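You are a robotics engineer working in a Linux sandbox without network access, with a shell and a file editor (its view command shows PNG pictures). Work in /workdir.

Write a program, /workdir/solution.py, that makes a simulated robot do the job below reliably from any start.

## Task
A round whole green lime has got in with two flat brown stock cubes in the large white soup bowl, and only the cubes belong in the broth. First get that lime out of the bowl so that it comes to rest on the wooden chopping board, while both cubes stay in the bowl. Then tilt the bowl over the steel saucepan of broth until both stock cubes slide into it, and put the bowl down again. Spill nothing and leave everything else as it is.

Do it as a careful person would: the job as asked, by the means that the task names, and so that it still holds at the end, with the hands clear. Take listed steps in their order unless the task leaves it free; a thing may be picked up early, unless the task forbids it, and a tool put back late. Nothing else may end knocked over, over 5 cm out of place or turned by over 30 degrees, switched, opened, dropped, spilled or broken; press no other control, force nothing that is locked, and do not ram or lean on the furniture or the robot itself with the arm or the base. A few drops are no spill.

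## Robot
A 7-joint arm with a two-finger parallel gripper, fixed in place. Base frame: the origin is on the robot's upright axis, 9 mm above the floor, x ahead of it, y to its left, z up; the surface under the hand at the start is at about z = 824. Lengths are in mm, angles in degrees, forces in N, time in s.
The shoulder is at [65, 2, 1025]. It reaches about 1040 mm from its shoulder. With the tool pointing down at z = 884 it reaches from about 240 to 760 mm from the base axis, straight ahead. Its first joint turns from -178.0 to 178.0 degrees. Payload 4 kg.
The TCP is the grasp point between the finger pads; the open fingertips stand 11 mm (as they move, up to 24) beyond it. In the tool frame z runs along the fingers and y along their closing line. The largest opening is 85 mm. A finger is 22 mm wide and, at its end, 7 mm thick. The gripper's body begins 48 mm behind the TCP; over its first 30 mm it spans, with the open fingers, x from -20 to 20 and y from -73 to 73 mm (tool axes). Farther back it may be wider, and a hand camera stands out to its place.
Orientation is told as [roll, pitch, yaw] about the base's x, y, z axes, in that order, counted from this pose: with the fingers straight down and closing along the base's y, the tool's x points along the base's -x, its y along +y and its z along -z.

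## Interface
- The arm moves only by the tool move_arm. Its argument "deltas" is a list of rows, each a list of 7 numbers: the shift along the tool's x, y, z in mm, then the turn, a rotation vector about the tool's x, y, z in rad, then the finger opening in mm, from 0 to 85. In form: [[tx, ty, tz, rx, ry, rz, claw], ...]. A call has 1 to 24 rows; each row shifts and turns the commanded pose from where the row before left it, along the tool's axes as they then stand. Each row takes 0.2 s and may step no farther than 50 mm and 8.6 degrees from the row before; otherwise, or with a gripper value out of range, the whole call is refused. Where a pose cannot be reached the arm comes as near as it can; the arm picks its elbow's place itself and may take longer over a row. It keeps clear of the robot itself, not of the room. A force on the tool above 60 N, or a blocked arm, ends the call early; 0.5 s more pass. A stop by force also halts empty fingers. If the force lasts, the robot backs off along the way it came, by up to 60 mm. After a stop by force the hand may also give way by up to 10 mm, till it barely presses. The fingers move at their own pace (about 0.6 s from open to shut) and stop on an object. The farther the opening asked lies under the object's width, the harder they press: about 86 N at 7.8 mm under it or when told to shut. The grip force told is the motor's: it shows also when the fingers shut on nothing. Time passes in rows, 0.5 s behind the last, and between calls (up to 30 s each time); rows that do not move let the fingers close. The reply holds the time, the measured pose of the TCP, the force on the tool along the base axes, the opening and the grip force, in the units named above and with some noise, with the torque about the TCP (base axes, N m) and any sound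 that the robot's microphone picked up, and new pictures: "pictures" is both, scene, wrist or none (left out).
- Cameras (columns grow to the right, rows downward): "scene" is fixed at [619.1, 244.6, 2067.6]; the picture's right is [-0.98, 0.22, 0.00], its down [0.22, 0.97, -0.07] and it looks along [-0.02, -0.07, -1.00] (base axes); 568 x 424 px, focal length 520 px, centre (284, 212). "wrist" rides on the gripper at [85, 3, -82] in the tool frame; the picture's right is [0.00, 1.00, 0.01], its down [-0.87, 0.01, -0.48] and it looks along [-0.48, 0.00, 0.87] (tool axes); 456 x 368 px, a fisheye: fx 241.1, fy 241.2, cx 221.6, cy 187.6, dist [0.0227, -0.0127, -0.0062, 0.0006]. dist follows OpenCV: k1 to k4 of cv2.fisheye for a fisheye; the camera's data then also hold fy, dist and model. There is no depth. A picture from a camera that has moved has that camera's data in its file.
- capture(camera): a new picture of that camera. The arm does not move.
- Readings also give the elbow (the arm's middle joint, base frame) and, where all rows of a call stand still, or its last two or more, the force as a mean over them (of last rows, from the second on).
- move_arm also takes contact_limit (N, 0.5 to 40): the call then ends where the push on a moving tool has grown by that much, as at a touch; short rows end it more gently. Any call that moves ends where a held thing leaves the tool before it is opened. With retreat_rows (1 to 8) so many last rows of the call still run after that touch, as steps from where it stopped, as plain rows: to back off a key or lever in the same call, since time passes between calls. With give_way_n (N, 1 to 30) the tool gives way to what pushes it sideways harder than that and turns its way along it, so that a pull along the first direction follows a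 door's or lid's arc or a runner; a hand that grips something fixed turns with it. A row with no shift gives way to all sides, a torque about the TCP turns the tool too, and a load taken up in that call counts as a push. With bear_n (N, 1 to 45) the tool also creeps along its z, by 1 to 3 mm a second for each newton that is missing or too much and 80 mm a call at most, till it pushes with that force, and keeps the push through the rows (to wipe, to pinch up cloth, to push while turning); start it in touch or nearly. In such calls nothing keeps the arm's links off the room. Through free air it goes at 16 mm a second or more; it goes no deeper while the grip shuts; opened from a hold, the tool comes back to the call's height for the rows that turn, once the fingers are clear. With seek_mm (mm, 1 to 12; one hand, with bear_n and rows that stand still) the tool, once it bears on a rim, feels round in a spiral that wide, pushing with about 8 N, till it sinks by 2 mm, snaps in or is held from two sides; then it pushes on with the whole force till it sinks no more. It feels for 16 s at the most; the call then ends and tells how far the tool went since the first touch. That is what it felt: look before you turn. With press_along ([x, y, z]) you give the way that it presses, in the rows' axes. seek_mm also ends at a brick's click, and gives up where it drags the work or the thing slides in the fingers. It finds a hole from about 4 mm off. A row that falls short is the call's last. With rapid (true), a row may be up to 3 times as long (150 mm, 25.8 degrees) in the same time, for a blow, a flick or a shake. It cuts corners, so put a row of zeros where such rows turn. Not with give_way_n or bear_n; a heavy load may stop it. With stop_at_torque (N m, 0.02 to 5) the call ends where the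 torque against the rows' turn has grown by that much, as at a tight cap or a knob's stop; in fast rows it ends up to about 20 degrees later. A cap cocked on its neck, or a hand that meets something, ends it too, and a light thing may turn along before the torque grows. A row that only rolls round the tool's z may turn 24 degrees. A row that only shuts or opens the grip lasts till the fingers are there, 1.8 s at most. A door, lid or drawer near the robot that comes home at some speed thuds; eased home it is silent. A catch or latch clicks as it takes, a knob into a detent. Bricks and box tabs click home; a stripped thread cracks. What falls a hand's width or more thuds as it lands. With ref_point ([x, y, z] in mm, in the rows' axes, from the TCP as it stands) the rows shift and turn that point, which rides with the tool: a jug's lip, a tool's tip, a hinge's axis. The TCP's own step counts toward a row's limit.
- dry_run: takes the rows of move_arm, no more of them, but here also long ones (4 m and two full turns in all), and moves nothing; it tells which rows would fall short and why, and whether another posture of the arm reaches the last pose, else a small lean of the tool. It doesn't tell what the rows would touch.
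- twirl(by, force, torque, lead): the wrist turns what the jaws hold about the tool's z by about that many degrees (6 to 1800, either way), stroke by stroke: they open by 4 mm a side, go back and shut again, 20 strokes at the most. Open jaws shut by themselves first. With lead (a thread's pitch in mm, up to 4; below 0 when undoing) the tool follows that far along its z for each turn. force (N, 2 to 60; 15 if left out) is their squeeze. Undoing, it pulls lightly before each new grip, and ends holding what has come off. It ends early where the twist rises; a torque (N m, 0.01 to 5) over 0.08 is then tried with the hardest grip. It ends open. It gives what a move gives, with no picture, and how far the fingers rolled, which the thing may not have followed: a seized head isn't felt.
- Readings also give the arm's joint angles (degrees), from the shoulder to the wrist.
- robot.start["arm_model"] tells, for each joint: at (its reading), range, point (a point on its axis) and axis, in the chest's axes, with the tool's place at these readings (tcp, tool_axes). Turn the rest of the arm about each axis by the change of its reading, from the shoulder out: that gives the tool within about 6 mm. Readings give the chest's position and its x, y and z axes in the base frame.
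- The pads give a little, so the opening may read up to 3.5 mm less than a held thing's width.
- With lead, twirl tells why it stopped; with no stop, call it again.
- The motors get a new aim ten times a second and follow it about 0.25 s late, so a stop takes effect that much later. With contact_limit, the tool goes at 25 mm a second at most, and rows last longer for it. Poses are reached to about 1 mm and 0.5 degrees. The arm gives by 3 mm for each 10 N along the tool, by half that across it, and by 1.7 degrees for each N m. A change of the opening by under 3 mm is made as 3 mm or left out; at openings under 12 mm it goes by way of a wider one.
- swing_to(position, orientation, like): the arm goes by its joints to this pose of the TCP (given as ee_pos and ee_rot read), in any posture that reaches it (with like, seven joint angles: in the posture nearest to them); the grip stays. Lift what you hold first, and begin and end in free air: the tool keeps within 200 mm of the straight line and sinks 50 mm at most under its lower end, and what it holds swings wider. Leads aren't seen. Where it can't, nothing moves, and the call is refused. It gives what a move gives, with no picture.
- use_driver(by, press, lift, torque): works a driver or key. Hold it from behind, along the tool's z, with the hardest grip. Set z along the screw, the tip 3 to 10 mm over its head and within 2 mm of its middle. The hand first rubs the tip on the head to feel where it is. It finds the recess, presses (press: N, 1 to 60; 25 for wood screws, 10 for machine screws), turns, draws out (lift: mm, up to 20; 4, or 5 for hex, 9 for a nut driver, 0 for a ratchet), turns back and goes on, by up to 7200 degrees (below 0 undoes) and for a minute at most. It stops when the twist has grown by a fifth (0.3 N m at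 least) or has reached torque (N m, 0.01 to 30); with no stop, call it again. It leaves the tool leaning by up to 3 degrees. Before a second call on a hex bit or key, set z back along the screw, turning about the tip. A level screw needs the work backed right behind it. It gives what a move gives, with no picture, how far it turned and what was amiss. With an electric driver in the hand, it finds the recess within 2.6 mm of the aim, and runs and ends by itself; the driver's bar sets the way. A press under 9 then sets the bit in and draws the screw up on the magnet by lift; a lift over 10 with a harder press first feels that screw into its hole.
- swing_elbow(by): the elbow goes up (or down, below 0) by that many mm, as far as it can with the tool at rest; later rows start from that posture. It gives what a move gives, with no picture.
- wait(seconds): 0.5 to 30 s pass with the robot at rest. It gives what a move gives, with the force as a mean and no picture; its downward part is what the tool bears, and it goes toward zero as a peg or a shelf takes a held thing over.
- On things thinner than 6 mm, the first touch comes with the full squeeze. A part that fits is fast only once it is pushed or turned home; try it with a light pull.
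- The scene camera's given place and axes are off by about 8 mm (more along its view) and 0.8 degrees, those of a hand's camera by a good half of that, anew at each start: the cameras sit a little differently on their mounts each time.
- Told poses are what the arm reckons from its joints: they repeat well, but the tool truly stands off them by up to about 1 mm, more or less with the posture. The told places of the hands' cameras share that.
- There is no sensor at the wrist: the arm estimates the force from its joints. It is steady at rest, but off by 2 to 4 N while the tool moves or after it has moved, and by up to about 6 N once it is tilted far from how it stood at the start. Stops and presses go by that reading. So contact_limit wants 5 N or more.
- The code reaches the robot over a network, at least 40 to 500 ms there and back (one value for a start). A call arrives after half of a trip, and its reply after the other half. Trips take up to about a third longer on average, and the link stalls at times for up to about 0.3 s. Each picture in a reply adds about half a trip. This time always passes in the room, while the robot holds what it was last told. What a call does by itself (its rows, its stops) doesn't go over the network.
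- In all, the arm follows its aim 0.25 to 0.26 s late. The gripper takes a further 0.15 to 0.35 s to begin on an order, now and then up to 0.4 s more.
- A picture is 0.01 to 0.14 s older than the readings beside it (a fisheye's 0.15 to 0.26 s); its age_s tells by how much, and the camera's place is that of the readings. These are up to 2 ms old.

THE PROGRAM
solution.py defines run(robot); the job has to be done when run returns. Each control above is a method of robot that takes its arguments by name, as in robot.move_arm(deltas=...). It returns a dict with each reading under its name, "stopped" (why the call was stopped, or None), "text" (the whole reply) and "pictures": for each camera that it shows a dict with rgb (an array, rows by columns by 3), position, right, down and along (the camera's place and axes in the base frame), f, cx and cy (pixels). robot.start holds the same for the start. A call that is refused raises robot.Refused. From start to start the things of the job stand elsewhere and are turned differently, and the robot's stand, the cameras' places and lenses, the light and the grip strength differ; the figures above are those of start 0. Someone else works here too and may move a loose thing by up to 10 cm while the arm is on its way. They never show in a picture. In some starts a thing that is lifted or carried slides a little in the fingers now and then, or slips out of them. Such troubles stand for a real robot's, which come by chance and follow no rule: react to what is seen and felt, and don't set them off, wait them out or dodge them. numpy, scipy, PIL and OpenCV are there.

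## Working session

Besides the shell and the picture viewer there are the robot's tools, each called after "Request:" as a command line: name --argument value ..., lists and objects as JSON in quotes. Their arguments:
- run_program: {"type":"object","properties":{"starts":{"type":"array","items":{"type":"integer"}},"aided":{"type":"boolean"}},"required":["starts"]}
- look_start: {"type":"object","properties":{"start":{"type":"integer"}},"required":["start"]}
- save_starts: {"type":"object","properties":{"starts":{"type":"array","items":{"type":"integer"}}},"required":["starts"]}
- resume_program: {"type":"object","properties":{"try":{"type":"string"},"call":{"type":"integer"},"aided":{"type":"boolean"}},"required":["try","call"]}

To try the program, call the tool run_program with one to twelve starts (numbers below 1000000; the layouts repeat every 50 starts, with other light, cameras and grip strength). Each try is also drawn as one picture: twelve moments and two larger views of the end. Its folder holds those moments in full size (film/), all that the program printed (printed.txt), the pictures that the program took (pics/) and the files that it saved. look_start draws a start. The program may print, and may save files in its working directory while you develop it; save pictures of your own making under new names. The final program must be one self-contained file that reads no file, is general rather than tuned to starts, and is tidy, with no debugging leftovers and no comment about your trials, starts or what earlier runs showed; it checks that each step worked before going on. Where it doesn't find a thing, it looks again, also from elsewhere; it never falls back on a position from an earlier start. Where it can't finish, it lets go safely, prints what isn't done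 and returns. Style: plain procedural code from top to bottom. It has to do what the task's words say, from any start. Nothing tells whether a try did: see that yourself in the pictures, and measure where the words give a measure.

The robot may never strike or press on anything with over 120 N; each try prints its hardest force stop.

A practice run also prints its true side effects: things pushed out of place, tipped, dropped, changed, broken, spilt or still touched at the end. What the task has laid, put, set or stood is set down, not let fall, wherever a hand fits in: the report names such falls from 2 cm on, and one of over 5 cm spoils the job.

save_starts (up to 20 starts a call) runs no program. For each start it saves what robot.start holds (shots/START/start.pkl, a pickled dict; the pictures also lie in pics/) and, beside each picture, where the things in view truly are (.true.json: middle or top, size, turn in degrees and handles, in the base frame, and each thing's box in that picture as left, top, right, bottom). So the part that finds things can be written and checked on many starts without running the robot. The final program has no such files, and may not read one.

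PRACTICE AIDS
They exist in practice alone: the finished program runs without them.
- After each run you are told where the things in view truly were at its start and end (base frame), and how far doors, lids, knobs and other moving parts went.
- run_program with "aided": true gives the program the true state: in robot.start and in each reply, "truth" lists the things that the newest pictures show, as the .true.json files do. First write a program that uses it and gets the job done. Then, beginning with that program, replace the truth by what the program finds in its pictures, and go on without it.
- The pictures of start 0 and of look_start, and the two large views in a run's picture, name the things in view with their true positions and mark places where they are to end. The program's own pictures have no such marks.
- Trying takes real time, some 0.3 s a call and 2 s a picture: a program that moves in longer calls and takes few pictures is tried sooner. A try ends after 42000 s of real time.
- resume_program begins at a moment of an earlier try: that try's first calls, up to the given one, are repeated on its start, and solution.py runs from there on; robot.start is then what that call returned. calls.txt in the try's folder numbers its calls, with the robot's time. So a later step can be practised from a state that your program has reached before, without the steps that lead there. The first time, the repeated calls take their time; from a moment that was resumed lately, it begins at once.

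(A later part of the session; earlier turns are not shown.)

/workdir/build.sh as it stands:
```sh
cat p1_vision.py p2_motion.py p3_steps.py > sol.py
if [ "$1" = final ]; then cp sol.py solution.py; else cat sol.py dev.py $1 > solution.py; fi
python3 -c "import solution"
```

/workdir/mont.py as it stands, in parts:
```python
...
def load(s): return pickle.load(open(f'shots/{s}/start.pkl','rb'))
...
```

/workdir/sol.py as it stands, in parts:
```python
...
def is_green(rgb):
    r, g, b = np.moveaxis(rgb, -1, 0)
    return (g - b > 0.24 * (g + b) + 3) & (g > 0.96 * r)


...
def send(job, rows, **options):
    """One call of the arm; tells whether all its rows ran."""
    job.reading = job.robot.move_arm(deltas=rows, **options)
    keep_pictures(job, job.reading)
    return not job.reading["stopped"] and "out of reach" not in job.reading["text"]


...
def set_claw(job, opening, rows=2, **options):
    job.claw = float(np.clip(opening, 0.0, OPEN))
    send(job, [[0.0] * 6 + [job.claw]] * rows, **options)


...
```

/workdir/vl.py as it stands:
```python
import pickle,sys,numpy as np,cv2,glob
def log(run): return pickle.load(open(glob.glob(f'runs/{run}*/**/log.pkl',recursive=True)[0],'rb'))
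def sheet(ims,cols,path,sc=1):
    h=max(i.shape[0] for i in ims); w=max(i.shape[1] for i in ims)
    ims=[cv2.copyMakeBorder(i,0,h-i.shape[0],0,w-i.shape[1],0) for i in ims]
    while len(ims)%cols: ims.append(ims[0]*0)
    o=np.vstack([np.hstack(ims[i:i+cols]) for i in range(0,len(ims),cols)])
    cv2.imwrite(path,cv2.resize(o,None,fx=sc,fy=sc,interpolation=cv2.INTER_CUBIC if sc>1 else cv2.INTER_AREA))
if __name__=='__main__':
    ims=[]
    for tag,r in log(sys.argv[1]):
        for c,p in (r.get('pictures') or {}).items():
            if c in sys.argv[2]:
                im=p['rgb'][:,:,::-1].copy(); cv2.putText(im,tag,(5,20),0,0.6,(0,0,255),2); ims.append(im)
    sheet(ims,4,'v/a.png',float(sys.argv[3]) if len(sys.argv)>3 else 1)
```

Request:
resume_program --try "011_start17" --call 13

```text
start 17: the program ran to its end; ended at 64 s after 20 calls; force stops 0; side effects: whole lime broken; whole lime is still touched; picture: runs/015_start17/film.png
truly, at the start (base frame, mm): lime middle [376.0, 123.0, 871.0], turned -92.0 degrees; chopping board top [644.0, 45.0, 861.0], turned -90.0 degrees; soup bowl middle [375.0, 141.0, 872.0], turned -91.0 degrees; saucepan middle [606.0, 523.0, 894.0], turned 81.0 degrees; stock cube middle [391.0, 149.0, 853.0], turned -96.0 degrees; stock cube middle [360.0, 150.0, 853.0], turned -86.0 degrees; spring onion middle [530.0, 117.0, 868.0], turned -90.0 degrees; four zone key middle [292.0, 402.0, 845.0], slid to -0.0 (shut 0.0, open 1.0)
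truly, at the end (base frame, mm): lime middle [377.0, 124.0, 870.0], turned -94.0 degrees; chopping board top [644.0, 45.0, 861.0], turned -90.0 degrees; soup bowl middle [375.0, 141.0, 872.0], turned -91.0 degrees; saucepan middle [606.0, 523.0, 894.0], turned 81.0 degrees; stock cube middle [390.0, 151.0, 853.0], turned -99.0 degrees; stock cube middle [360.0, 150.0, 853.0], turned -86.0 degrees; spring onion middle [530.0, 117.0, 868.0], turned -90.0 degrees; spring onion middle [568.0, 99.0, 868.0], turned -91.0 degrees; teaspoon middle [593.0, 203.0, 867.0], turned -10.0 degrees; spring onion leaf middle [588.0, 0.0, 865.0], turned to 0.0 degrees (shut -70.0, open 70.0); spring onion leaf middle [596.0, 7.0, 864.0], turned to 0.0 degrees (shut -70.0, open 70.0); ginger piece middle [635.0, 132.0, 871.0], turned -90.0 degrees; spring onion leaf middle [614.0, -13.0, 868.0], turned to -0.1 degrees (shut -70.0, open 70.0); spring onion leaf middle [632.0, 17.0, 865.0], turned to 0.1 degrees (shut -70.0, open 70.0); spring onion leaf middle [621.0, -7.0, 863.0], turned to -0.1 degrees (shut -70.0, open 70.0); oak chopping board middle [644.0, 45.0, 850.0], turned -90.0 degrees
truly, parts that move: four zone key slides from 0 (shut) to 1 (open) mm: -0 at the start, -0 to -0 on the way, -0 at the end; spring onion leaf turns from -70 (shut) to 70 (open) degrees: 0 at the start, 0 to 0 on the way, 0 at the end; spring onion leaf turns from -70 (shut) to 70 (open) degrees: 0 at the start, 0 to 0 on the way, 0 at the end; spring onion leaf turns from -70 (shut) to 70 (open) degrees: -0.1 at the start, -0.1 to -0.1 on the way, -0.1 at the end; spring onion leaf turns from -70 (shut) to 70 (open) degrees: 0.1 at the start, 0.1 to 0.1 on the way, 0.1 at the end; spring onion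 leaf turns from -70 (shut) to 70 (open) degrees: -0.1 at the start, -0.1 to -0.1 on the way, -0.1 at the end; spring onion leaf turns from -70 (shut) to 70 (open) degrees: -0.1 at the start, -0.1 to -0.1 on the way, -0.1 at the end; top utensil unit drawer slides from 0 (shut) to 445 (open) mm: 0 at the start, 0 to 0 on the way, 0 at the end
[(41.3, 41.6, 0.6), (38.3, 40.0, 11.7, 2.0), (37.3, 39.7, 15.8, 1.8), (36.3, 39.2, 15.9, 2.0), (35.3, 38.9, 20.5, 2.0), (34.3, 38.1, 24.5, 1.6), (33.3, 36.7, 21.5, 2.0), (32.3, 36.5, 34.9, 1.7), (31.3, 35.1, 27.5, 2.1), (30.3, 34.3, 34.7, 1.8), (29.3, 32.4, 22.9, 1.5)]
```

```bash
cd /workdir && cat > t6.py <<'E'
from t1 import *
for d in sorted(glob.glob('runs/01[13]*')):
    L=pickle.load(open(d+'/log.pkl','rb')); o=[]
    for t,r in L:
        for x in r.get('truth') or []:
            if x['name']=='lime' and (not o or o[-1][1]!=x['size']): o.append((t[:2],x['size']))
    r=[r for t,r in L if 'pick_lime' in t]
    print(d[5:],o,r[2]['ee_rot'],[x['yaw'] for x in r[1]['truth'] if x['name']=='lime'],'dt %.1f'%(r[2]['t']-r[1]['t']),r[2]['width'],r[2]['grip_force'],r[2].get('mean force'))
r=[r for t,r in log('010_start5') if 'pick_lime' in t]; print(r[2]['text'],r[1]['t'])
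E
python3 t6.py
```

```text
011_start11 [('st', [59.0, 48.0, 47.0])] [0.2, 0.0, -94.8] [-88.0] dt 1.4 45.2 24.5 [1.97, 2.38, 2.59]
011_start12 [('st', [57.0, 46.0, 45.0])] [0.1, 0.2, -97.2] [-90.0] dt 2.4 43.5 28.0 [0.13, -1.05, 2.14]
011_start13 [('st', [55.0, 45.0, 44.0])] [0.2, -0.3, -93.6] [-86.0] dt 1.9 42.8 21.0 [2.02, -0.88, -0.14]
011_start14 [('st', [53.0, 44.0, 42.0])] [0.1, 0.2, -91.2] [-86.0] dt 1.3 38.9 17.7 [-0.82, 1.24, 1.65]
011_start15 [('st', [54.0, 44.0, 43.0])] [0.2, 0.1, -108.6] [-99.0] dt 2.3 40.8 19.5 [1.77, -0.86, 0.03]
011_start16 [('st', [58.0, 47.0, 46.0])] [0.3, 0.3, -94.1] [-89.0] dt 2.3 44.0 30.2 [-0.37, 0.06, 0.89]
011_start17 [('st', [51.0, 42.0, 41.0])] [4.2, -14.6, -103.1] [-92.0] dt 1.9 38.1 31.3 [-0.13, 1.05, -0.12]
011_start4 [('st', [61.0, 50.0, 48.0])] [0.0, 0.2, -95.8] [-91.0] dt 1.5 45.2 17.1 [0.77, -1.75, 2.7]
011_start6 [('st', [58.0, 48.0, 46.0])] [0.2, 0.0, -99.1] [-95.0] dt 1.6 46.0 19.0 [0.19, -2.96, 0.27]
011_start7 [('st', [56.0, 46.0, 45.0])] [0.0, 0.0, -88.5] [-81.0] dt 2.4 42.0 32.8 [-1.54, -1.68, 1.58]
011_start8 [('st', [54.0, 44.0, 43.0])] [0.1, 0.3, -95.2] [-89.0] dt 1.6 41.6 10.5 [0.49, -0.1, 0.86]
011_start9 [('st', [58.0, 48.0, 46.0])] [1.3, -7.9, -100.3] [-93.0] dt 2.2 44.0 31.3 [-3.03, -0.47, 0.18]
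013_start10 [('st', [59.0, 49.0, 47.0])] [0.0, 0.1, -178.9] [-175.0] dt 2.0 45.9 23.0 [0.94, 2.97, -0.19]
013_start12 [('st', [57.0, 46.0, 45.0])] [0.3, 0.1, -98.4] [-90.0] dt 2.0 43.5 23.6 [0.37, -1.71, 2.04]
013_start13 [('st', [55.0, 45.0, 44.0])] [-0.3, -0.1, -92.6] [-86.0] dt 1.9 42.4 24.5 [0.59, -1.1, -0.02]
013_start17 [('st', [51.0, 42.0, 41.0])] [3.7, -14.4, -101.4] [-92.0] dt 1.9 38.9 29.6 [-0.34, 1.84, -0.28]
013_start5 [('st', [59.0, 48.0, 46.0])] [-0.1, -0.2, -92.9] [-86.0] dt 2.4 46.5 0.1 [-0.19, -1.27, 4.0]
013_start8 [('st', [54.0, 44.0, 43.0])] [0.3, -0.1, -94.5] [-89.0] dt 1.8 41.9 11.1 [0.09, 0.0, 1.07]
t: 39.0
ee_pos: [358.4, 124.4, 886.0]
ee_rot: [-0.1, 0.3, -92.8]
contact_force: [0.1, 0.1, 2.6]
mean force: [0.06, 0.1, 2.68]
ft_torque: [-0.12, -0.2, 0.03]
width: 43.2
grip_force: 26.6
joint angles: [10.9, 16.5, -13.7, 122.2, 5.3, 41.9, 59.1]
elbow: [177.1, 17.0, 1429.0]
joints allow a turn about the tool's z of: [320.0, -190.0]
chest position: [0.2, 0.1, 1024.9]
chest axes: [[1.0, 0.0, 0.0], [0.0, 1.0, 0.0], [0.0, 0.0, 1.0]] 36.6
```

```bash
cd /workdir && cat > x2.py <<'E'

def _run(robot):
    job=SimpleNamespace(robot=robot,reading=robot.start,claw=0,holding=None,pictures={},mount=np.zeros(6),gains={"scene": np.ones(3), "wrist": np.ones(3)})
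    w=robot.start['width']-12
    def px():
        g=ndimage.binary_opening(ndimage.binary_fill_holes(is_green(job.pictures['wrist']['rgb'].astype(float))),iterations=4)[150:330,160:290]; return g.sum(1).max()
    for a in (12,6,3,0,0,0,-3,-3,-3,6,6):
        t=job.reading['t']
        set_claw(job,w+a,rows=2,pictures='wrist'); print(round(w+a,1),job.reading['width'],job.reading['grip_force'],round(job.reading['t']-t,1),px(),job.reading['contact_force'],job.reading.get('sound'))
E
sh build.sh x2.py
```

```text
(no output)
```

Request:
resume_program --try "013_start5" --call 13

```text
start 5: the program ran to its end; ended at 53 s after 11 calls; force stops 0; side effects: whole lime broken; the hand isn't clear of whole lime; picture: runs/016_start5/film.png
truly, at the start (base frame, mm): lime middle [358.0, 124.0, 872.0], turned -86.0 degrees; chopping board top [634.0, 60.0, 854.0], turned -80.0 degrees; soup bowl middle [358.0, 145.0, 865.0], turned -89.0 degrees; saucepan middle [496.0, 409.0, 887.0], turned 155.0 degrees; stock cube middle [374.0, 145.0, 847.0], turned -89.0 degrees; stock cube middle [342.0, 145.0, 847.0], turned -89.0 degrees; spring onion middle [511.0, 109.0, 862.0], turned -80.0 degrees; spring onion middle [551.0, 98.0, 862.0], turned -80.0 degrees; teaspoon middle [556.0, 204.0, 861.0], turned 1.0 degrees; four zone key middle [266.0, 398.0, 838.0], slid to -0.0 (shut 0.0, open 1.0)
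truly, at the end (base frame, mm): lime middle [359.0, 128.0, 868.0], turned -85.0 degrees; chopping board top [634.0, 60.0, 854.0], turned -80.0 degrees; soup bowl middle [358.0, 145.0, 865.0], turned -89.0 degrees; saucepan middle [496.0, 409.0, 887.0], turned 155.0 degrees; stock cube middle [372.0, 155.0, 847.0], turned -100.0 degrees; stock cube middle [344.0, 156.0, 847.0], turned -71.0 degrees; spring onion middle [511.0, 109.0, 862.0], turned -80.0 degrees; top utensil unit drawer middle [417.0, 70.0, 722.0], slid to 0.0 (shut 0.0, open 439.0); spring onion middle [551.0, 98.0, 862.0], turned -80.0 degrees; teaspoon middle [556.0, 204.0, 861.0], turned 1.0 degrees; ginger piece middle [610.0, 142.0, 866.0], turned -80.0 degrees; spring onion leaf middle [589.0, 6.0, 858.0], turned to 0.0 degrees (shut -70.0, open 70.0); spring onion leaf middle [595.0, 14.0, 857.0], turned to -0.0 degrees (shut -70.0, open 70.0); lemongrass stalk middle [451.0, -143.0, 838.0], turned -12.0 degrees; oak chopping board middle [634.0, 60.0, 844.0], turned -80.0 degrees; spring onion leaf middle [628.0, 31.0, 858.0], turned to 0.0 degrees (shut -70.0, open 70.0)
truly, parts that move: four zone key slides from 0 (shut) to 1 (open) mm: -0 at the start, -0 to -0 on the way, -0 at the end; top utensil unit drawer slides from 0 (shut) to 439 (open) mm: 0 at the start, 0 to 0 on the way, 0 at the end; spring onion leaf turns from -70 (shut) to 70 (open) degrees: 0 at the start, 0 to 0 on the way, 0 at the end; spring onion leaf turns from -70 (shut) to 70 (open) degrees: -0 at the start, -0 to -0 on the way, -0 at the end; spring onion leaf turns from -70 (shut) to 70 (open) degrees: 0 at the start, 0 to 0 on the way, 0 at the end
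57.1 57.1 0.1 1.3 80 [-0.2, -1.4, 2.6] None
51.1 51.2 0.1 1.9 80 [-0.2, -1.4, 2.6] None
48.1 47.9 0.6 1.4 78 [-0.5, -1.4, 2.5] None
45.1 45.9 5.0 1.4 76 [-0.4, -1.3, 2.7] None
45.1 45.9 5.1 1.5 76 [-0.3, -1.2, 2.7] None
45.1 45.9 5.3 1.4 76 [-0.3, -1.2, 2.7] None
42.1 37.6 34.6 2.4 69 [-1.0, -1.3, 4.9] None
42.1 41.9 0.1 1.0 72 [1.9, -1.0, 2.6] None
42.1 41.9 0.0 1.5 73 [1.9, -1.0, 2.6] None
51.1 50.8 0.0 1.6 71 [1.9, -1.0, 2.6] None
51.1 50.8 0.0 1.5 71 [1.9, -1.0, 2.6] None
```

```bash
cd /workdir && python3 - <<'E'
from vl import *
L=log('016'); ims=[]
for i in (3,6,7,8):
    t,r=L[i]; ims.append(r['pictures']['wrist']['rgb'][130:368,100:350,::-1].copy()); print(r['text'].replace('\n','; ')[:330],r['pictures']['wrist'].get('age_s'))
sheet(ims,4,'v/a.png',1.5)
E
cat runs/016_start5/calls.txt | tail -12
```

```text
t: 40.7; ee_pos: [358.8, 124.8, 884.0]; ee_rot: [-0.1, -0.1, -93.0]; contact_force: [-0.5, -1.4, 2.5]; mean force: [-0.34, -1.4, 2.52]; ft_torque: [0.15, -0.02, 0.1]; width: 47.9; grip_force: 0.6; joint angles: [11.8, 16.8, -13.1, 122.1, 5.7, 41.7, 58.4]; elbow: [179.1, 19.0, 1428.1]; joints allow a turn about the tool's z of: [ 0.261
t: 45.0; ee_pos: [358.8, 124.8, 884.1]; ee_rot: [-0.1, -0.1, -93.0]; contact_force: [-0.3, -1.2, 2.7]; mean force: [-0.33, -1.13, 2.69]; ft_torque: [0.15, -0.02, 0.1]; width: 45.9; grip_force: 5.3; joint angles: [11.8, 16.8, -13.1, 122.1, 5.7, 41.8, 58.4]; elbow: [179.1, 19.0, 1428.1]; joints allow a turn about the tool's z of:  0.248
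t: 47.4; ee_pos: [359.0, 125.1, 884.4]; ee_rot: [0.0, -0.1, -93.0]; contact_force: [-1.0, -1.3, 4.9]; mean force: [-0.37, -1.02, 3.23]; ft_torque: [0.18, -0.06, 0.1]; width: 37.6; grip_force: 34.6; joint angles: [11.9, 16.7, -13.1, 122.1, 5.8, 41.8, 58.3]; elbow: [178.0, 19.1, 1427.8]; joints allow a turn about the tool's z of:  0.249
t: 48.4; ee_pos: [358.9, 125.1, 883.6]; ee_rot: [0.0, -0.1, -93.0]; contact_force: [1.9, -1.0, 2.6]; mean force: [1.91, -1.02, 2.58]; ft_torque: [0.14, 0.27, 0.09]; width: 41.9; grip_force: 0.1; joint angles: [11.9, 16.8, -13.1, 122.2, 5.8, 41.6, 58.2]; elbow: [179.0, 19.1, 1427.8]; joints allow a turn about the tool's z of: [32 0.252
13 36.1 s move_arm
14 37.4 s move_arm
15 39.3 s move_arm
16 40.7 s move_arm
17 42.1 s move_arm
18 43.6 s move_arm
19 45.0 s move_arm
20 47.4 s move_arm
21 48.4 s move_arm
22 49.9 s move_arm
23 51.5 s move_arm
24 53.0 s move_arm
```

View /workdir/v/a.png

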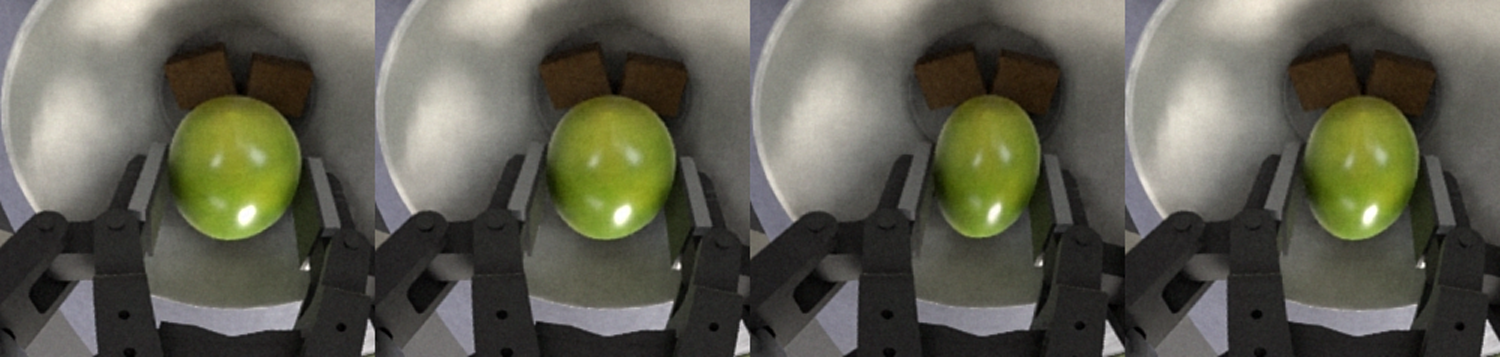

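```bash
cd /workdir && cat > x2.py <<'E'

def _run(robot):
    job=SimpleNamespace(robot=robot,reading=robot.start,claw=0,holding=None,pictures={},mount=np.zeros(6),gains={"scene": np.ones(3), "wrist": np.ones(3)})
    w=robot.start['width']-12
    def px():
        g=ndimage.binary_opening(ndimage.binary_fill_holes(is_green(job.pictures['wrist']['rgb'].astype(float))),iterations=4)[150:330,160:290]; return g.sum(1).max()
    k=1
    for a in (4,-0.5,-0.5,6,-1.5,-1.5,6,-2.5,-2.5,6,-3.5,-3.5,6,-4.5,-4.5,6,6):
        t=job.reading['t']; k=-k
        send(job,[[0,0,.1*k,0,0,0,w+a]]*4,pictures='wrist'); print(round(w+a,1),job.reading['width'],job.reading['grip_force'],round(job.reading['t']-t,1),px())
E
sh build.sh x2.py
```

```text
(no output)
```

Request:
resume_program --try "013_start5" --call 13

```text
start 5: the program ran to its end; ended at 72 s after 17 calls; force stops 0; side effects: whole lime broken; the hand isn't clear of whole lime; picture: runs/017_start5/film.png
truly, at the start (base frame, mm): lime middle [358.0, 124.0, 872.0], turned -86.0 degrees; chopping board top [634.0, 60.0, 854.0], turned -80.0 degrees; soup bowl middle [358.0, 145.0, 865.0], turned -89.0 degrees; saucepan middle [496.0, 409.0, 887.0], turned 155.0 degrees; stock cube middle [374.0, 145.0, 847.0], turned -89.0 degrees; stock cube middle [342.0, 145.0, 847.0], turned -89.0 degrees; spring onion middle [511.0, 109.0, 862.0], turned -80.0 degrees; spring onion middle [551.0, 98.0, 862.0], turned -80.0 degrees; teaspoon middle [556.0, 204.0, 861.0], turned 1.0 degrees; four zone key middle [266.0, 398.0, 838.0], slid to -0.0 (shut 0.0, open 1.0)
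truly, at the end (base frame, mm): lime middle [359.0, 124.0, 871.0], turned -87.0 degrees; chopping board top [634.0, 60.0, 854.0], turned -80.0 degrees; soup bowl middle [358.0, 145.0, 865.0], turned -89.0 degrees; saucepan middle [496.0, 409.0, 887.0], turned 155.0 degrees; stock cube middle [374.0, 147.0, 847.0], turned -91.0 degrees; stock cube middle [342.0, 147.0, 847.0], turned -88.0 degrees; spring onion middle [511.0, 109.0, 862.0], turned -80.0 degrees; top utensil unit drawer middle [417.0, 70.0, 722.0], slid to 0.0 (shut 0.0, open 439.0); spring onion middle [551.0, 98.0, 862.0], turned -80.0 degrees; teaspoon middle [556.0, 204.0, 861.0], turned 1.0 degrees; ginger piece middle [610.0, 142.0, 866.0], turned -80.0 degrees; spring onion leaf middle [589.0, 6.0, 858.0], turned to 0.0 degrees (shut -70.0, open 70.0); spring onion leaf middle [595.0, 14.0, 857.0], turned to -0.0 degrees (shut -70.0, open 70.0); lemongrass stalk middle [451.0, -143.0, 838.0], turned -12.0 degrees; oak chopping board middle [634.0, 60.0, 844.0], turned -80.0 degrees; spring onion leaf middle [628.0, 31.0, 858.0], turned to 0.0 degrees (shut -70.0, open 70.0)
truly, parts that move: four zone key slides from 0 (shut) to 1 (open) mm: -0 at the start, -0 to -0 on the way, -0 at the end; top utensil unit drawer slides from 0 (shut) to 439 (open) mm: 0 at the start, 0 to 0 on the way, 0 at the end; spring onion leaf turns from -70 (shut) to 70 (open) degrees: 0 at the start, 0 to 0 on the way, 0 at the end; spring onion leaf turns from -70 (shut) to 70 (open) degrees: -0 at the start, -0 to -0 on the way, -0 at the end; spring onion leaf turns from -70 (shut) to 70 (open) degrees: 0 at the start, 0 to 0 on the way, 0 at the end
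49.1 49.2 0.1 2.1 80
44.6 44.9 0.1 2.4 74
44.6 44.9 0.1 1.9 74
51.1 50.8 0.0 2.3 73
43.6 43.9 0.1 2.3 75
43.6 43.9 0.4 1.9 75
51.1 50.8 0.2 2.1 73
42.6 42.9 0.0 2.0 76
42.6 42.9 0.1 1.9 75
51.1 50.8 0.0 2.2 74
41.6 42.2 1.1 2.3 74
41.6 42.2 2.0 1.9 74
51.1 51.2 0.0 2.1 73
40.6 40.9 9.9 2.0 73
40.6 40.9 9.4 1.8 72
51.1 51.2 0.0 2.3 74
51.1 51.2 0.1 1.9 73
```

```bash
cd /workdir && cat > x2.py <<'E'

def _run(robot):
    w=robot.start['width']-12; t=[robot.start['t']]
    def P(tag,r):
        print(tag,r['width'],r['grip_force'],round(r['t']-t[0],1),end=' | '); t[0]=r['t']
    P('go 40',robot.move_arm(deltas=[[0,0,.1,0,0,0,40.]]))
    for i in range(6): P('w',robot.wait(seconds=.5))
    P('w5',robot.wait(seconds=5))
    for i in range(3): P('row',robot.move_arm(deltas=[[0,0,-1,0,0,0,40.]]*2))
    for i in range(3): P('still',robot.move_arm(deltas=[[0,0,0,0,0,0,40.]]*2))
    P('open',robot.move_arm(deltas=[[0,0,6,0,0,0,40.],[0,0,0,0,0,0,55.]],pictures='wrist'))
E
sh build.sh x2.py
```

```text
(no output)
```

Request:
resume_program --try "013_start5" --call 13

```text
start 5: the program ran to its end; ended at 62 s after 15 calls; force stops 0; side effects: whole lime broken; the hand isn't clear of whole lime; picture: runs/018_start5/film.png
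truly, at the start (base frame, mm): lime middle [358.0, 124.0, 872.0], turned -86.0 degrees; chopping board top [634.0, 60.0, 854.0], turned -80.0 degrees; soup bowl middle [358.0, 145.0, 865.0], turned -89.0 degrees; saucepan middle [496.0, 409.0, 887.0], turned 155.0 degrees; stock cube middle [374.0, 145.0, 847.0], turned -89.0 degrees; stock cube middle [342.0, 145.0, 847.0], turned -89.0 degrees; spring onion middle [511.0, 109.0, 862.0], turned -80.0 degrees; spring onion middle [551.0, 98.0, 862.0], turned -80.0 degrees; teaspoon middle [556.0, 204.0, 861.0], turned 1.0 degrees; four zone key middle [266.0, 398.0, 838.0], slid to -0.0 (shut 0.0, open 1.0)
truly, at the end (base frame, mm): lime middle [355.0, 128.0, 868.0], turned -77.0 degrees; chopping board top [634.0, 60.0, 854.0], turned -80.0 degrees; soup bowl middle [358.0, 145.0, 865.0], turned -89.0 degrees; saucepan middle [496.0, 409.0, 887.0], turned 155.0 degrees; stock cube middle [372.0, 155.0, 847.0], turned -101.0 degrees; stock cube middle [344.0, 155.0, 847.0], turned -74.0 degrees; spring onion middle [511.0, 109.0, 862.0], turned -80.0 degrees; top utensil unit drawer middle [417.0, 70.0, 722.0], slid to 0.0 (shut 0.0, open 439.0); spring onion middle [551.0, 98.0, 862.0], turned -80.0 degrees; teaspoon middle [556.0, 204.0, 861.0], turned 1.0 degrees; ginger piece middle [610.0, 142.0, 866.0], turned -80.0 degrees; spring onion leaf middle [589.0, 6.0, 858.0], turned to 0.0 degrees (shut -70.0, open 70.0); spring onion leaf middle [595.0, 14.0, 857.0], turned to -0.0 degrees (shut -70.0, open 70.0); lemongrass stalk middle [451.0, -143.0, 838.0], turned -12.0 degrees; oak chopping board middle [634.0, 60.0, 844.0], turned -80.0 degrees; spring onion leaf middle [628.0, 31.0, 858.0], turned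 to 0.0 degrees (shut -70.0, open 70.0)
truly, parts that move: four zone key slides from 0 (shut) to 1 (open) mm: -0 at the start, -0 to -0 on the way, -0 at the end; top utensil unit drawer slides from 0 (shut) to 439 (open) mm: 0 at the start, 0 to 0 on the way, 0 at the end; spring onion leaf turns from -70 (shut) to 70 (open) degrees: 0 at the start, 0 to 0 on the way, 0 at the end; spring onion leaf turns from -70 (shut) to 70 (open) degrees: -0 at the start, -0 to -0 on the way, -0 at the end; spring onion leaf turns from -70 (shut) to 70 (open) degrees: 0 at the start, 0 to 0 on the way, 0 at the end
go 40 36.3 39.5 2.3 | w 40.3 0.8 1.4 | w 40.3 0.1 1.3 | w 40.3 0.0 1.4 | w 40.3 0.2 1.4 | w 40.3 0.1 1.4 | w 40.3 0.0 1.3 | w5 40.3 0.1 5.9 | row 40.3 0.0 0.9 | row 40.3 0.2 1.3 | row 39.9 0.1 1.3 | still 40.3 0.0 1.2 | still 40.3 0.0 1.3 | still 40.3 0.1 1.2 | open 55.1 0.2 1.7 |
```

```bash
cd /workdir && cat > x2.py <<'E'

def _run(robot):
    w=robot.start['width']-12; t=[robot.start['t']]
    def G(a,n=1):
        r=robot.move_arm(deltas=[[0,0,0,0,0,0,a]]*n)
        print('%.1f>'%a,r['width'],r['grip_force'],round(r['t']-t[0],1),end=' | '); t[0]=r['t']
    if abs(robot.start['ee_pos'][1]-124.5)<1.5 and abs(robot.start['ee_pos'][0]-358.7)<2:
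        robot.move_arm(deltas=[[0,0,-20,0,0,0,w+12]]*3)
        for a in (49,44.6,40,38,37,35.5,50,48,57): G(a)
        robot.move_arm(deltas=[[0,0,10,0,0,0,w+12]]*5+[[0,0,5,0,0,0,w+12]])
        print()
    for a in (-1.5,-.5,.5,1.5,2.5,3.5,4.5,5.5,6.5,7.5):
        G(w-a); robot.move_arm(deltas=[[0,0,0,0,0,0,w+6]]); t[0]=robot.wait(seconds=.5)['t']
E
sh build.sh x2.py; grep -m2 pick_lime runs/011_start{11,14}/trace.txt | cut -c1-90
```

```text
runs/011_start11/trace.txt:12 pick_lime t30 [371.1 106.7 976.5] F[0 0 1] w58.5 g0 j[  7   
runs/011_start11/trace.txt:13 pick_lime t33 [370.9 106.2 901.5] F[2 2 2] w58.0 g0 j[  8  1
runs/011_start14/trace.txt:12 pick_lime t37 [386.  167.3 972.6] F[-1  1  0] w52.0 g0 j[ 24
runs/011_start14/trace.txt:13 pick_lime t40 [384.7 167.2 897.8] F[-1  1  1] w52.0 g0 j[ 24
```

Request:
resume_program --try "013_start5" --call 13

```text
start 5: the program ran to its end; ended at 96 s after 41 calls; force stops 0; side effects: whole lime broken; the hand isn't clear of whole lime; picture: runs/019_start5/film.png
truly, at the start (base frame, mm): lime middle [358.0, 124.0, 872.0], turned -86.0 degrees; chopping board top [634.0, 60.0, 854.0], turned -80.0 degrees; soup bowl middle [358.0, 145.0, 865.0], turned -89.0 degrees; saucepan middle [496.0, 409.0, 887.0], turned 155.0 degrees; stock cube middle [374.0, 145.0, 847.0], turned -89.0 degrees; stock cube middle [342.0, 145.0, 847.0], turned -89.0 degrees; spring onion middle [511.0, 109.0, 862.0], turned -80.0 degrees; spring onion middle [551.0, 98.0, 862.0], turned -80.0 degrees; teaspoon middle [556.0, 204.0, 861.0], turned 1.0 degrees; four zone key middle [266.0, 398.0, 838.0], slid to -0.0 (shut 0.0, open 1.0)
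truly, at the end (base frame, mm): lime middle [358.0, 125.0, 871.0], turned -87.0 degrees; chopping board top [634.0, 60.0, 854.0], turned -80.0 degrees; soup bowl middle [358.0, 144.0, 865.0], turned -89.0 degrees; saucepan middle [496.0, 409.0, 887.0], turned 155.0 degrees; stock cube middle [374.0, 148.0, 847.0], turned -93.0 degrees; stock cube middle [342.0, 147.0, 847.0], turned -87.0 degrees; spring onion middle [511.0, 109.0, 862.0], turned -80.0 degrees; top utensil unit drawer middle [417.0, 70.0, 722.0], slid to 0.0 (shut 0.0, open 439.0); spring onion middle [551.0, 98.0, 862.0], turned -80.0 degrees; teaspoon middle [556.0, 204.0, 861.0], turned 1.0 degrees; ginger piece middle [610.0, 142.0, 866.0], turned -80.0 degrees; spring onion leaf middle [589.0, 6.0, 858.0], turned to 0.0 degrees (shut -70.0, open 70.0); spring onion leaf middle [595.0, 14.0, 857.0], turned to -0.0 degrees (shut -70.0, open 70.0); lemongrass stalk middle [451.0, -143.0, 838.0], turned -12.0 degrees; oak chopping board middle [634.0, 60.0, 844.0], turned -80.0 degrees; spring onion leaf middle [628.0, 31.0, 858.0], turned to 0.0 degrees (shut -70.0, open 70.0)
truly, parts that move: four zone key slides from 0 (shut) to 1 (open) mm: -0 at the start, -0 to -0 on the way, -0 at the end; top utensil unit drawer slides from 0 (shut) to 439 (open) mm: 0 at the start, 0 to 0 on the way, 0 at the end; spring onion leaf turns from -70 (shut) to 70 (open) degrees: 0 at the start, 0 to 0 on the way, 0 at the end; spring onion leaf turns from -70 (shut) to 70 (open) degrees: -0 at the start, -0 to -0 on the way, -0 at the end; spring onion leaf turns from -70 (shut) to 70 (open) degrees: 0 at the start, 0 to 0 on the way, 0 at the end; spring onion leaf turns from -70 (shut) to 70 (open) degrees: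 -0 at the start, -0 to -0 on the way, -0 at the end
49.0> 49.2 0.1 3.0 | 44.6> 45.2 0.2 1.4 | 40.0> 39.9 0.0 1.5 | 38.0> 37.3 0.3 1.6 | 37.0> 37.3 0.1 1.0 | 35.5> 37.3 0.0 1.1 | 50.0> 50.2 0.1 1.5 | 48.0> 47.2 0.0 1.5 | 57.0> 57.1 0.5 1.3 | 
46.6> 47.2 1.1 3.5 | 45.6> 45.9 5.1 1.3 | 44.6> 43.6 46.9 1.2 | 43.6> 43.6 0.0 1.4 | 42.6> 42.9 0.5 1.5 | 41.6> 41.9 1.9 1.5 | 40.6> 41.9 0.1 2.1 | 39.6> 39.9 0.1 1.5 | 38.6> 39.3 1.2 1.5 | 37.6> 37.6 10.1 1.7 |
```

Request:
resume_program --try "011_start11" --call 13

```text
start 11: the program ran to its end; ended at 68 s after 30 calls; force stops 0; side effects: the hand isn't clear of soup bowl; picture: runs/020_start11/film.png
truly, at the start (base frame, mm): lime middle [372.0, 106.0, 889.0], turned -88.0 degrees; chopping board top [632.0, 48.0, 871.0], turned -81.0 degrees; soup bowl middle [371.0, 128.0, 882.0], turned -89.0 degrees; saucepan middle [613.0, 478.0, 905.0], turned 93.0 degrees; stock cube middle [387.0, 128.0, 863.0], turned -89.0 degrees; stock cube middle [355.0, 127.0, 863.0], turned -89.0 degrees; spring onion middle [509.0, 100.0, 879.0], turned -81.0 degrees; spring onion middle [549.0, 89.0, 879.0], turned -81.0 degrees; teaspoon middle [556.0, 195.0, 878.0], turned 0.0 degrees; spring onion leaf middle [585.0, -5.0, 875.0], turned to 0.0 degrees (shut -70.0, open 70.0); spring onion leaf middle [592.0, 2.0, 874.0], turned to 0.0 degrees (shut -70.0, open 70.0); ginger piece middle [610.0, 132.0, 882.0], turned -81.0 degrees
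truly, at the end (base frame, mm): lime middle [373.0, 107.0, 888.0], turned -86.0 degrees; chopping board top [632.0, 48.0, 871.0], turned -81.0 degrees; soup bowl middle [371.0, 127.0, 882.0], turned -89.0 degrees; saucepan middle [613.0, 478.0, 905.0], turned 93.0 degrees; stock cube middle [388.0, 131.0, 863.0], turned -92.0 degrees; stock cube middle [356.0, 130.0, 863.0], turned -85.0 degrees; spring onion middle [509.0, 100.0, 879.0], turned -81.0 degrees; spring onion middle [549.0, 89.0, 879.0], turned -81.0 degrees; teaspoon middle [556.0, 195.0, 878.0], turned 0.0 degrees; spring onion leaf middle [585.0, -5.0, 875.0], turned to 0.0 degrees (shut -70.0, open 70.0); ginger piece middle [610.0, 132.0, 882.0], turned -81.0 degrees; spring onion leaf middle [592.0, 2.0, 874.0], turned to 0.0 degrees (shut -70.0, open 70.0); spring onion leaf middle [625.0, 19.0, 875.0], turned to 0.0 degrees (shut -70.0, open 70.0); spring onion leaf middle [613.0, -14.0, 879.0], turned to -0.1 degrees (shut -70.0, open 70.0); oak chopping board middle [632.0, 48.0, 861.0], turned -81.0 degrees; spring onion leaf middle [619.0, -7.0, 874.0], turned to -0.1 degrees (shut -70.0, open 70.0)
truly, parts that move: spring onion leaf turns from -70 (shut) to 70 (open) degrees: 0 at the start, 0 to 0 on the way, 0 at the end; spring onion leaf turns from -70 (shut) to 70 (open) degrees: 0 at the start, 0 to 0 on the way, 0 at the end; spring onion leaf turns from -70 (shut) to 70 (open) degrees: -0.1 at the start, -0.1 to -0.1 on the way, -0.1 at the end; spring onion leaf turns from -70 (shut) to 70 (open) degrees: 0 at the start, 0 to 0 on the way, 0 at the end; spring onion leaf turns from -70 (shut) to 70 (open) degrees: -0.1 at the start, -0.1 to -0.1 on the way, -0.1 at the end;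 spring onion leaf turns from -70 (shut) to 70 (open) degrees: -0.1 at the start, -0.1 to -0.1 on the way, -0.1 at the end; four zone key slides from 0 (shut) to 1 (open) mm: -0 at the start, -0 to -0 on the way, -0 at the end; top utensil unit drawer slides from 0 (shut) to 445 (open) mm: 0 at the start, 0 to 0 on the way, 0 at the end
47.5> 47.5 1.2 1.2 | 46.5> 47.2 3.8 1.0 | 45.5> 46.8 5.3 1.2 | 44.5> 46.5 10.4 1.0 | 43.5> 46.0 12.9 1.0 | 42.5> 45.5 19.0 1.1 | 41.5> 45.2 22.1 1.2 | 40.5> 45.2 29.7 1.2 | 39.5> 44.8 31.4 1.9 | 38.5> 43.5 36.2 1.8 |
```

```bash
cd /workdir && cat > x2.py <<'E'

def _run(robot):
    w=robot.start['width']-12; t=[robot.start['t']]
    def G(a,n=1):
        r=robot.move_arm(deltas=[[0,0,0,0,0,0,a]]*n)
        print('%.1f>'%a,r['width'],r['grip_force'],round(r['t']-t[0],1),end=' | '); t[0]=r['t']; return r
    for yaw in (-.12,-.12,.36):
        t[0]=robot.move_arm(deltas=[[0,0,0,0,0,yaw/3,w+10]]*3)['t']; print('\nyaw',yaw)
        for a in (-.5,.5,1.5,3):
            r=G(w-a); t[0]=robot.move_arm(deltas=[[0,0,0,0,0,0,w+6]])['t']
E
sh build.sh x2.py
```

```text
(no output)
```

Request:
resume_program --try "013_start5" --call 13

```text
start 5: the program ran to its end; ended at 77 s after 27 calls; force stops 0; side effects: whole lime broken; the hand isn't clear of whole lime; picture: runs/021_start5/film.png
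truly, at the start (base frame, mm): lime middle [358.0, 124.0, 872.0], turned -86.0 degrees; chopping board top [634.0, 60.0, 854.0], turned -80.0 degrees; soup bowl middle [358.0, 145.0, 865.0], turned -89.0 degrees; saucepan middle [496.0, 409.0, 887.0], turned 155.0 degrees; stock cube middle [374.0, 145.0, 847.0], turned -89.0 degrees; stock cube middle [342.0, 145.0, 847.0], turned -89.0 degrees; spring onion middle [511.0, 109.0, 862.0], turned -80.0 degrees; spring onion middle [551.0, 98.0, 862.0], turned -80.0 degrees; teaspoon middle [556.0, 204.0, 861.0], turned 1.0 degrees; four zone key middle [266.0, 398.0, 838.0], slid to -0.0 (shut 0.0, open 1.0)
truly, at the end (base frame, mm): lime middle [359.0, 126.0, 870.0], turned -86.0 degrees; chopping board top [634.0, 60.0, 854.0], turned -80.0 degrees; soup bowl middle [358.0, 145.0, 865.0], turned -89.0 degrees; saucepan middle [496.0, 409.0, 887.0], turned 155.0 degrees; stock cube middle [375.0, 150.0, 847.0], turned -93.0 degrees; stock cube middle [342.0, 149.0, 847.0], turned -86.0 degrees; spring onion middle [511.0, 109.0, 862.0], turned -80.0 degrees; top utensil unit drawer middle [417.0, 70.0, 722.0], slid to 0.0 (shut 0.0, open 439.0); spring onion middle [551.0, 98.0, 862.0], turned -80.0 degrees; teaspoon middle [556.0, 204.0, 861.0], turned 1.0 degrees; ginger piece middle [610.0, 142.0, 866.0], turned -80.0 degrees; spring onion leaf middle [589.0, 6.0, 858.0], turned to 0.0 degrees (shut -70.0, open 70.0); spring onion leaf middle [595.0, 14.0, 857.0], turned to -0.0 degrees (shut -70.0, open 70.0); oak chopping board middle [634.0, 60.0, 844.0], turned -80.0 degrees; lemongrass stalk middle [451.0, -143.0, 838.0], turned -12.0 degrees; spring onion leaf middle [628.0, 31.0, 858.0], turned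 to 0.0 degrees (shut -70.0, open 70.0)
truly, parts that move: four zone key slides from 0 (shut) to 1 (open) mm: -0 at the start, -0 to -0 on the way, -0 at the end; top utensil unit drawer slides from 0 (shut) to 439 (open) mm: 0 at the start, 0 to 0 on the way, 0 at the end; spring onion leaf turns from -70 (shut) to 70 (open) degrees: 0 at the start, 0 to 0 on the way, 0 at the end; spring onion leaf turns from -70 (shut) to 70 (open) degrees: -0 at the start, -0 to -0 on the way, -0 at the end; spring onion leaf turns from -70 (shut) to 70 (open) degrees: 0 at the start, 0 to 0 on the way, 0 at the end

yaw -0.12
45.6> 46.5 4.8 1.5 | 44.6> 45.9 7.6 1.5 | 43.6> 45.2 13.9 1.6 | 42.1> 41.9 0.1 2.5 | 
yaw -0.12
45.6> 45.2 0.1 1.5 | 44.6> 44.6 0.2 1.3 | 43.6> 43.6 0.9 1.5 | 42.1> 41.9 9.4 1.5 | 
yaw 0.36
45.6> 45.2 0.0 1.5 | 44.6> 44.6 0.1 1.5 | 43.6> 43.6 2.1 1.5 | 42.1> 42.2 8.5 1.6 |
```

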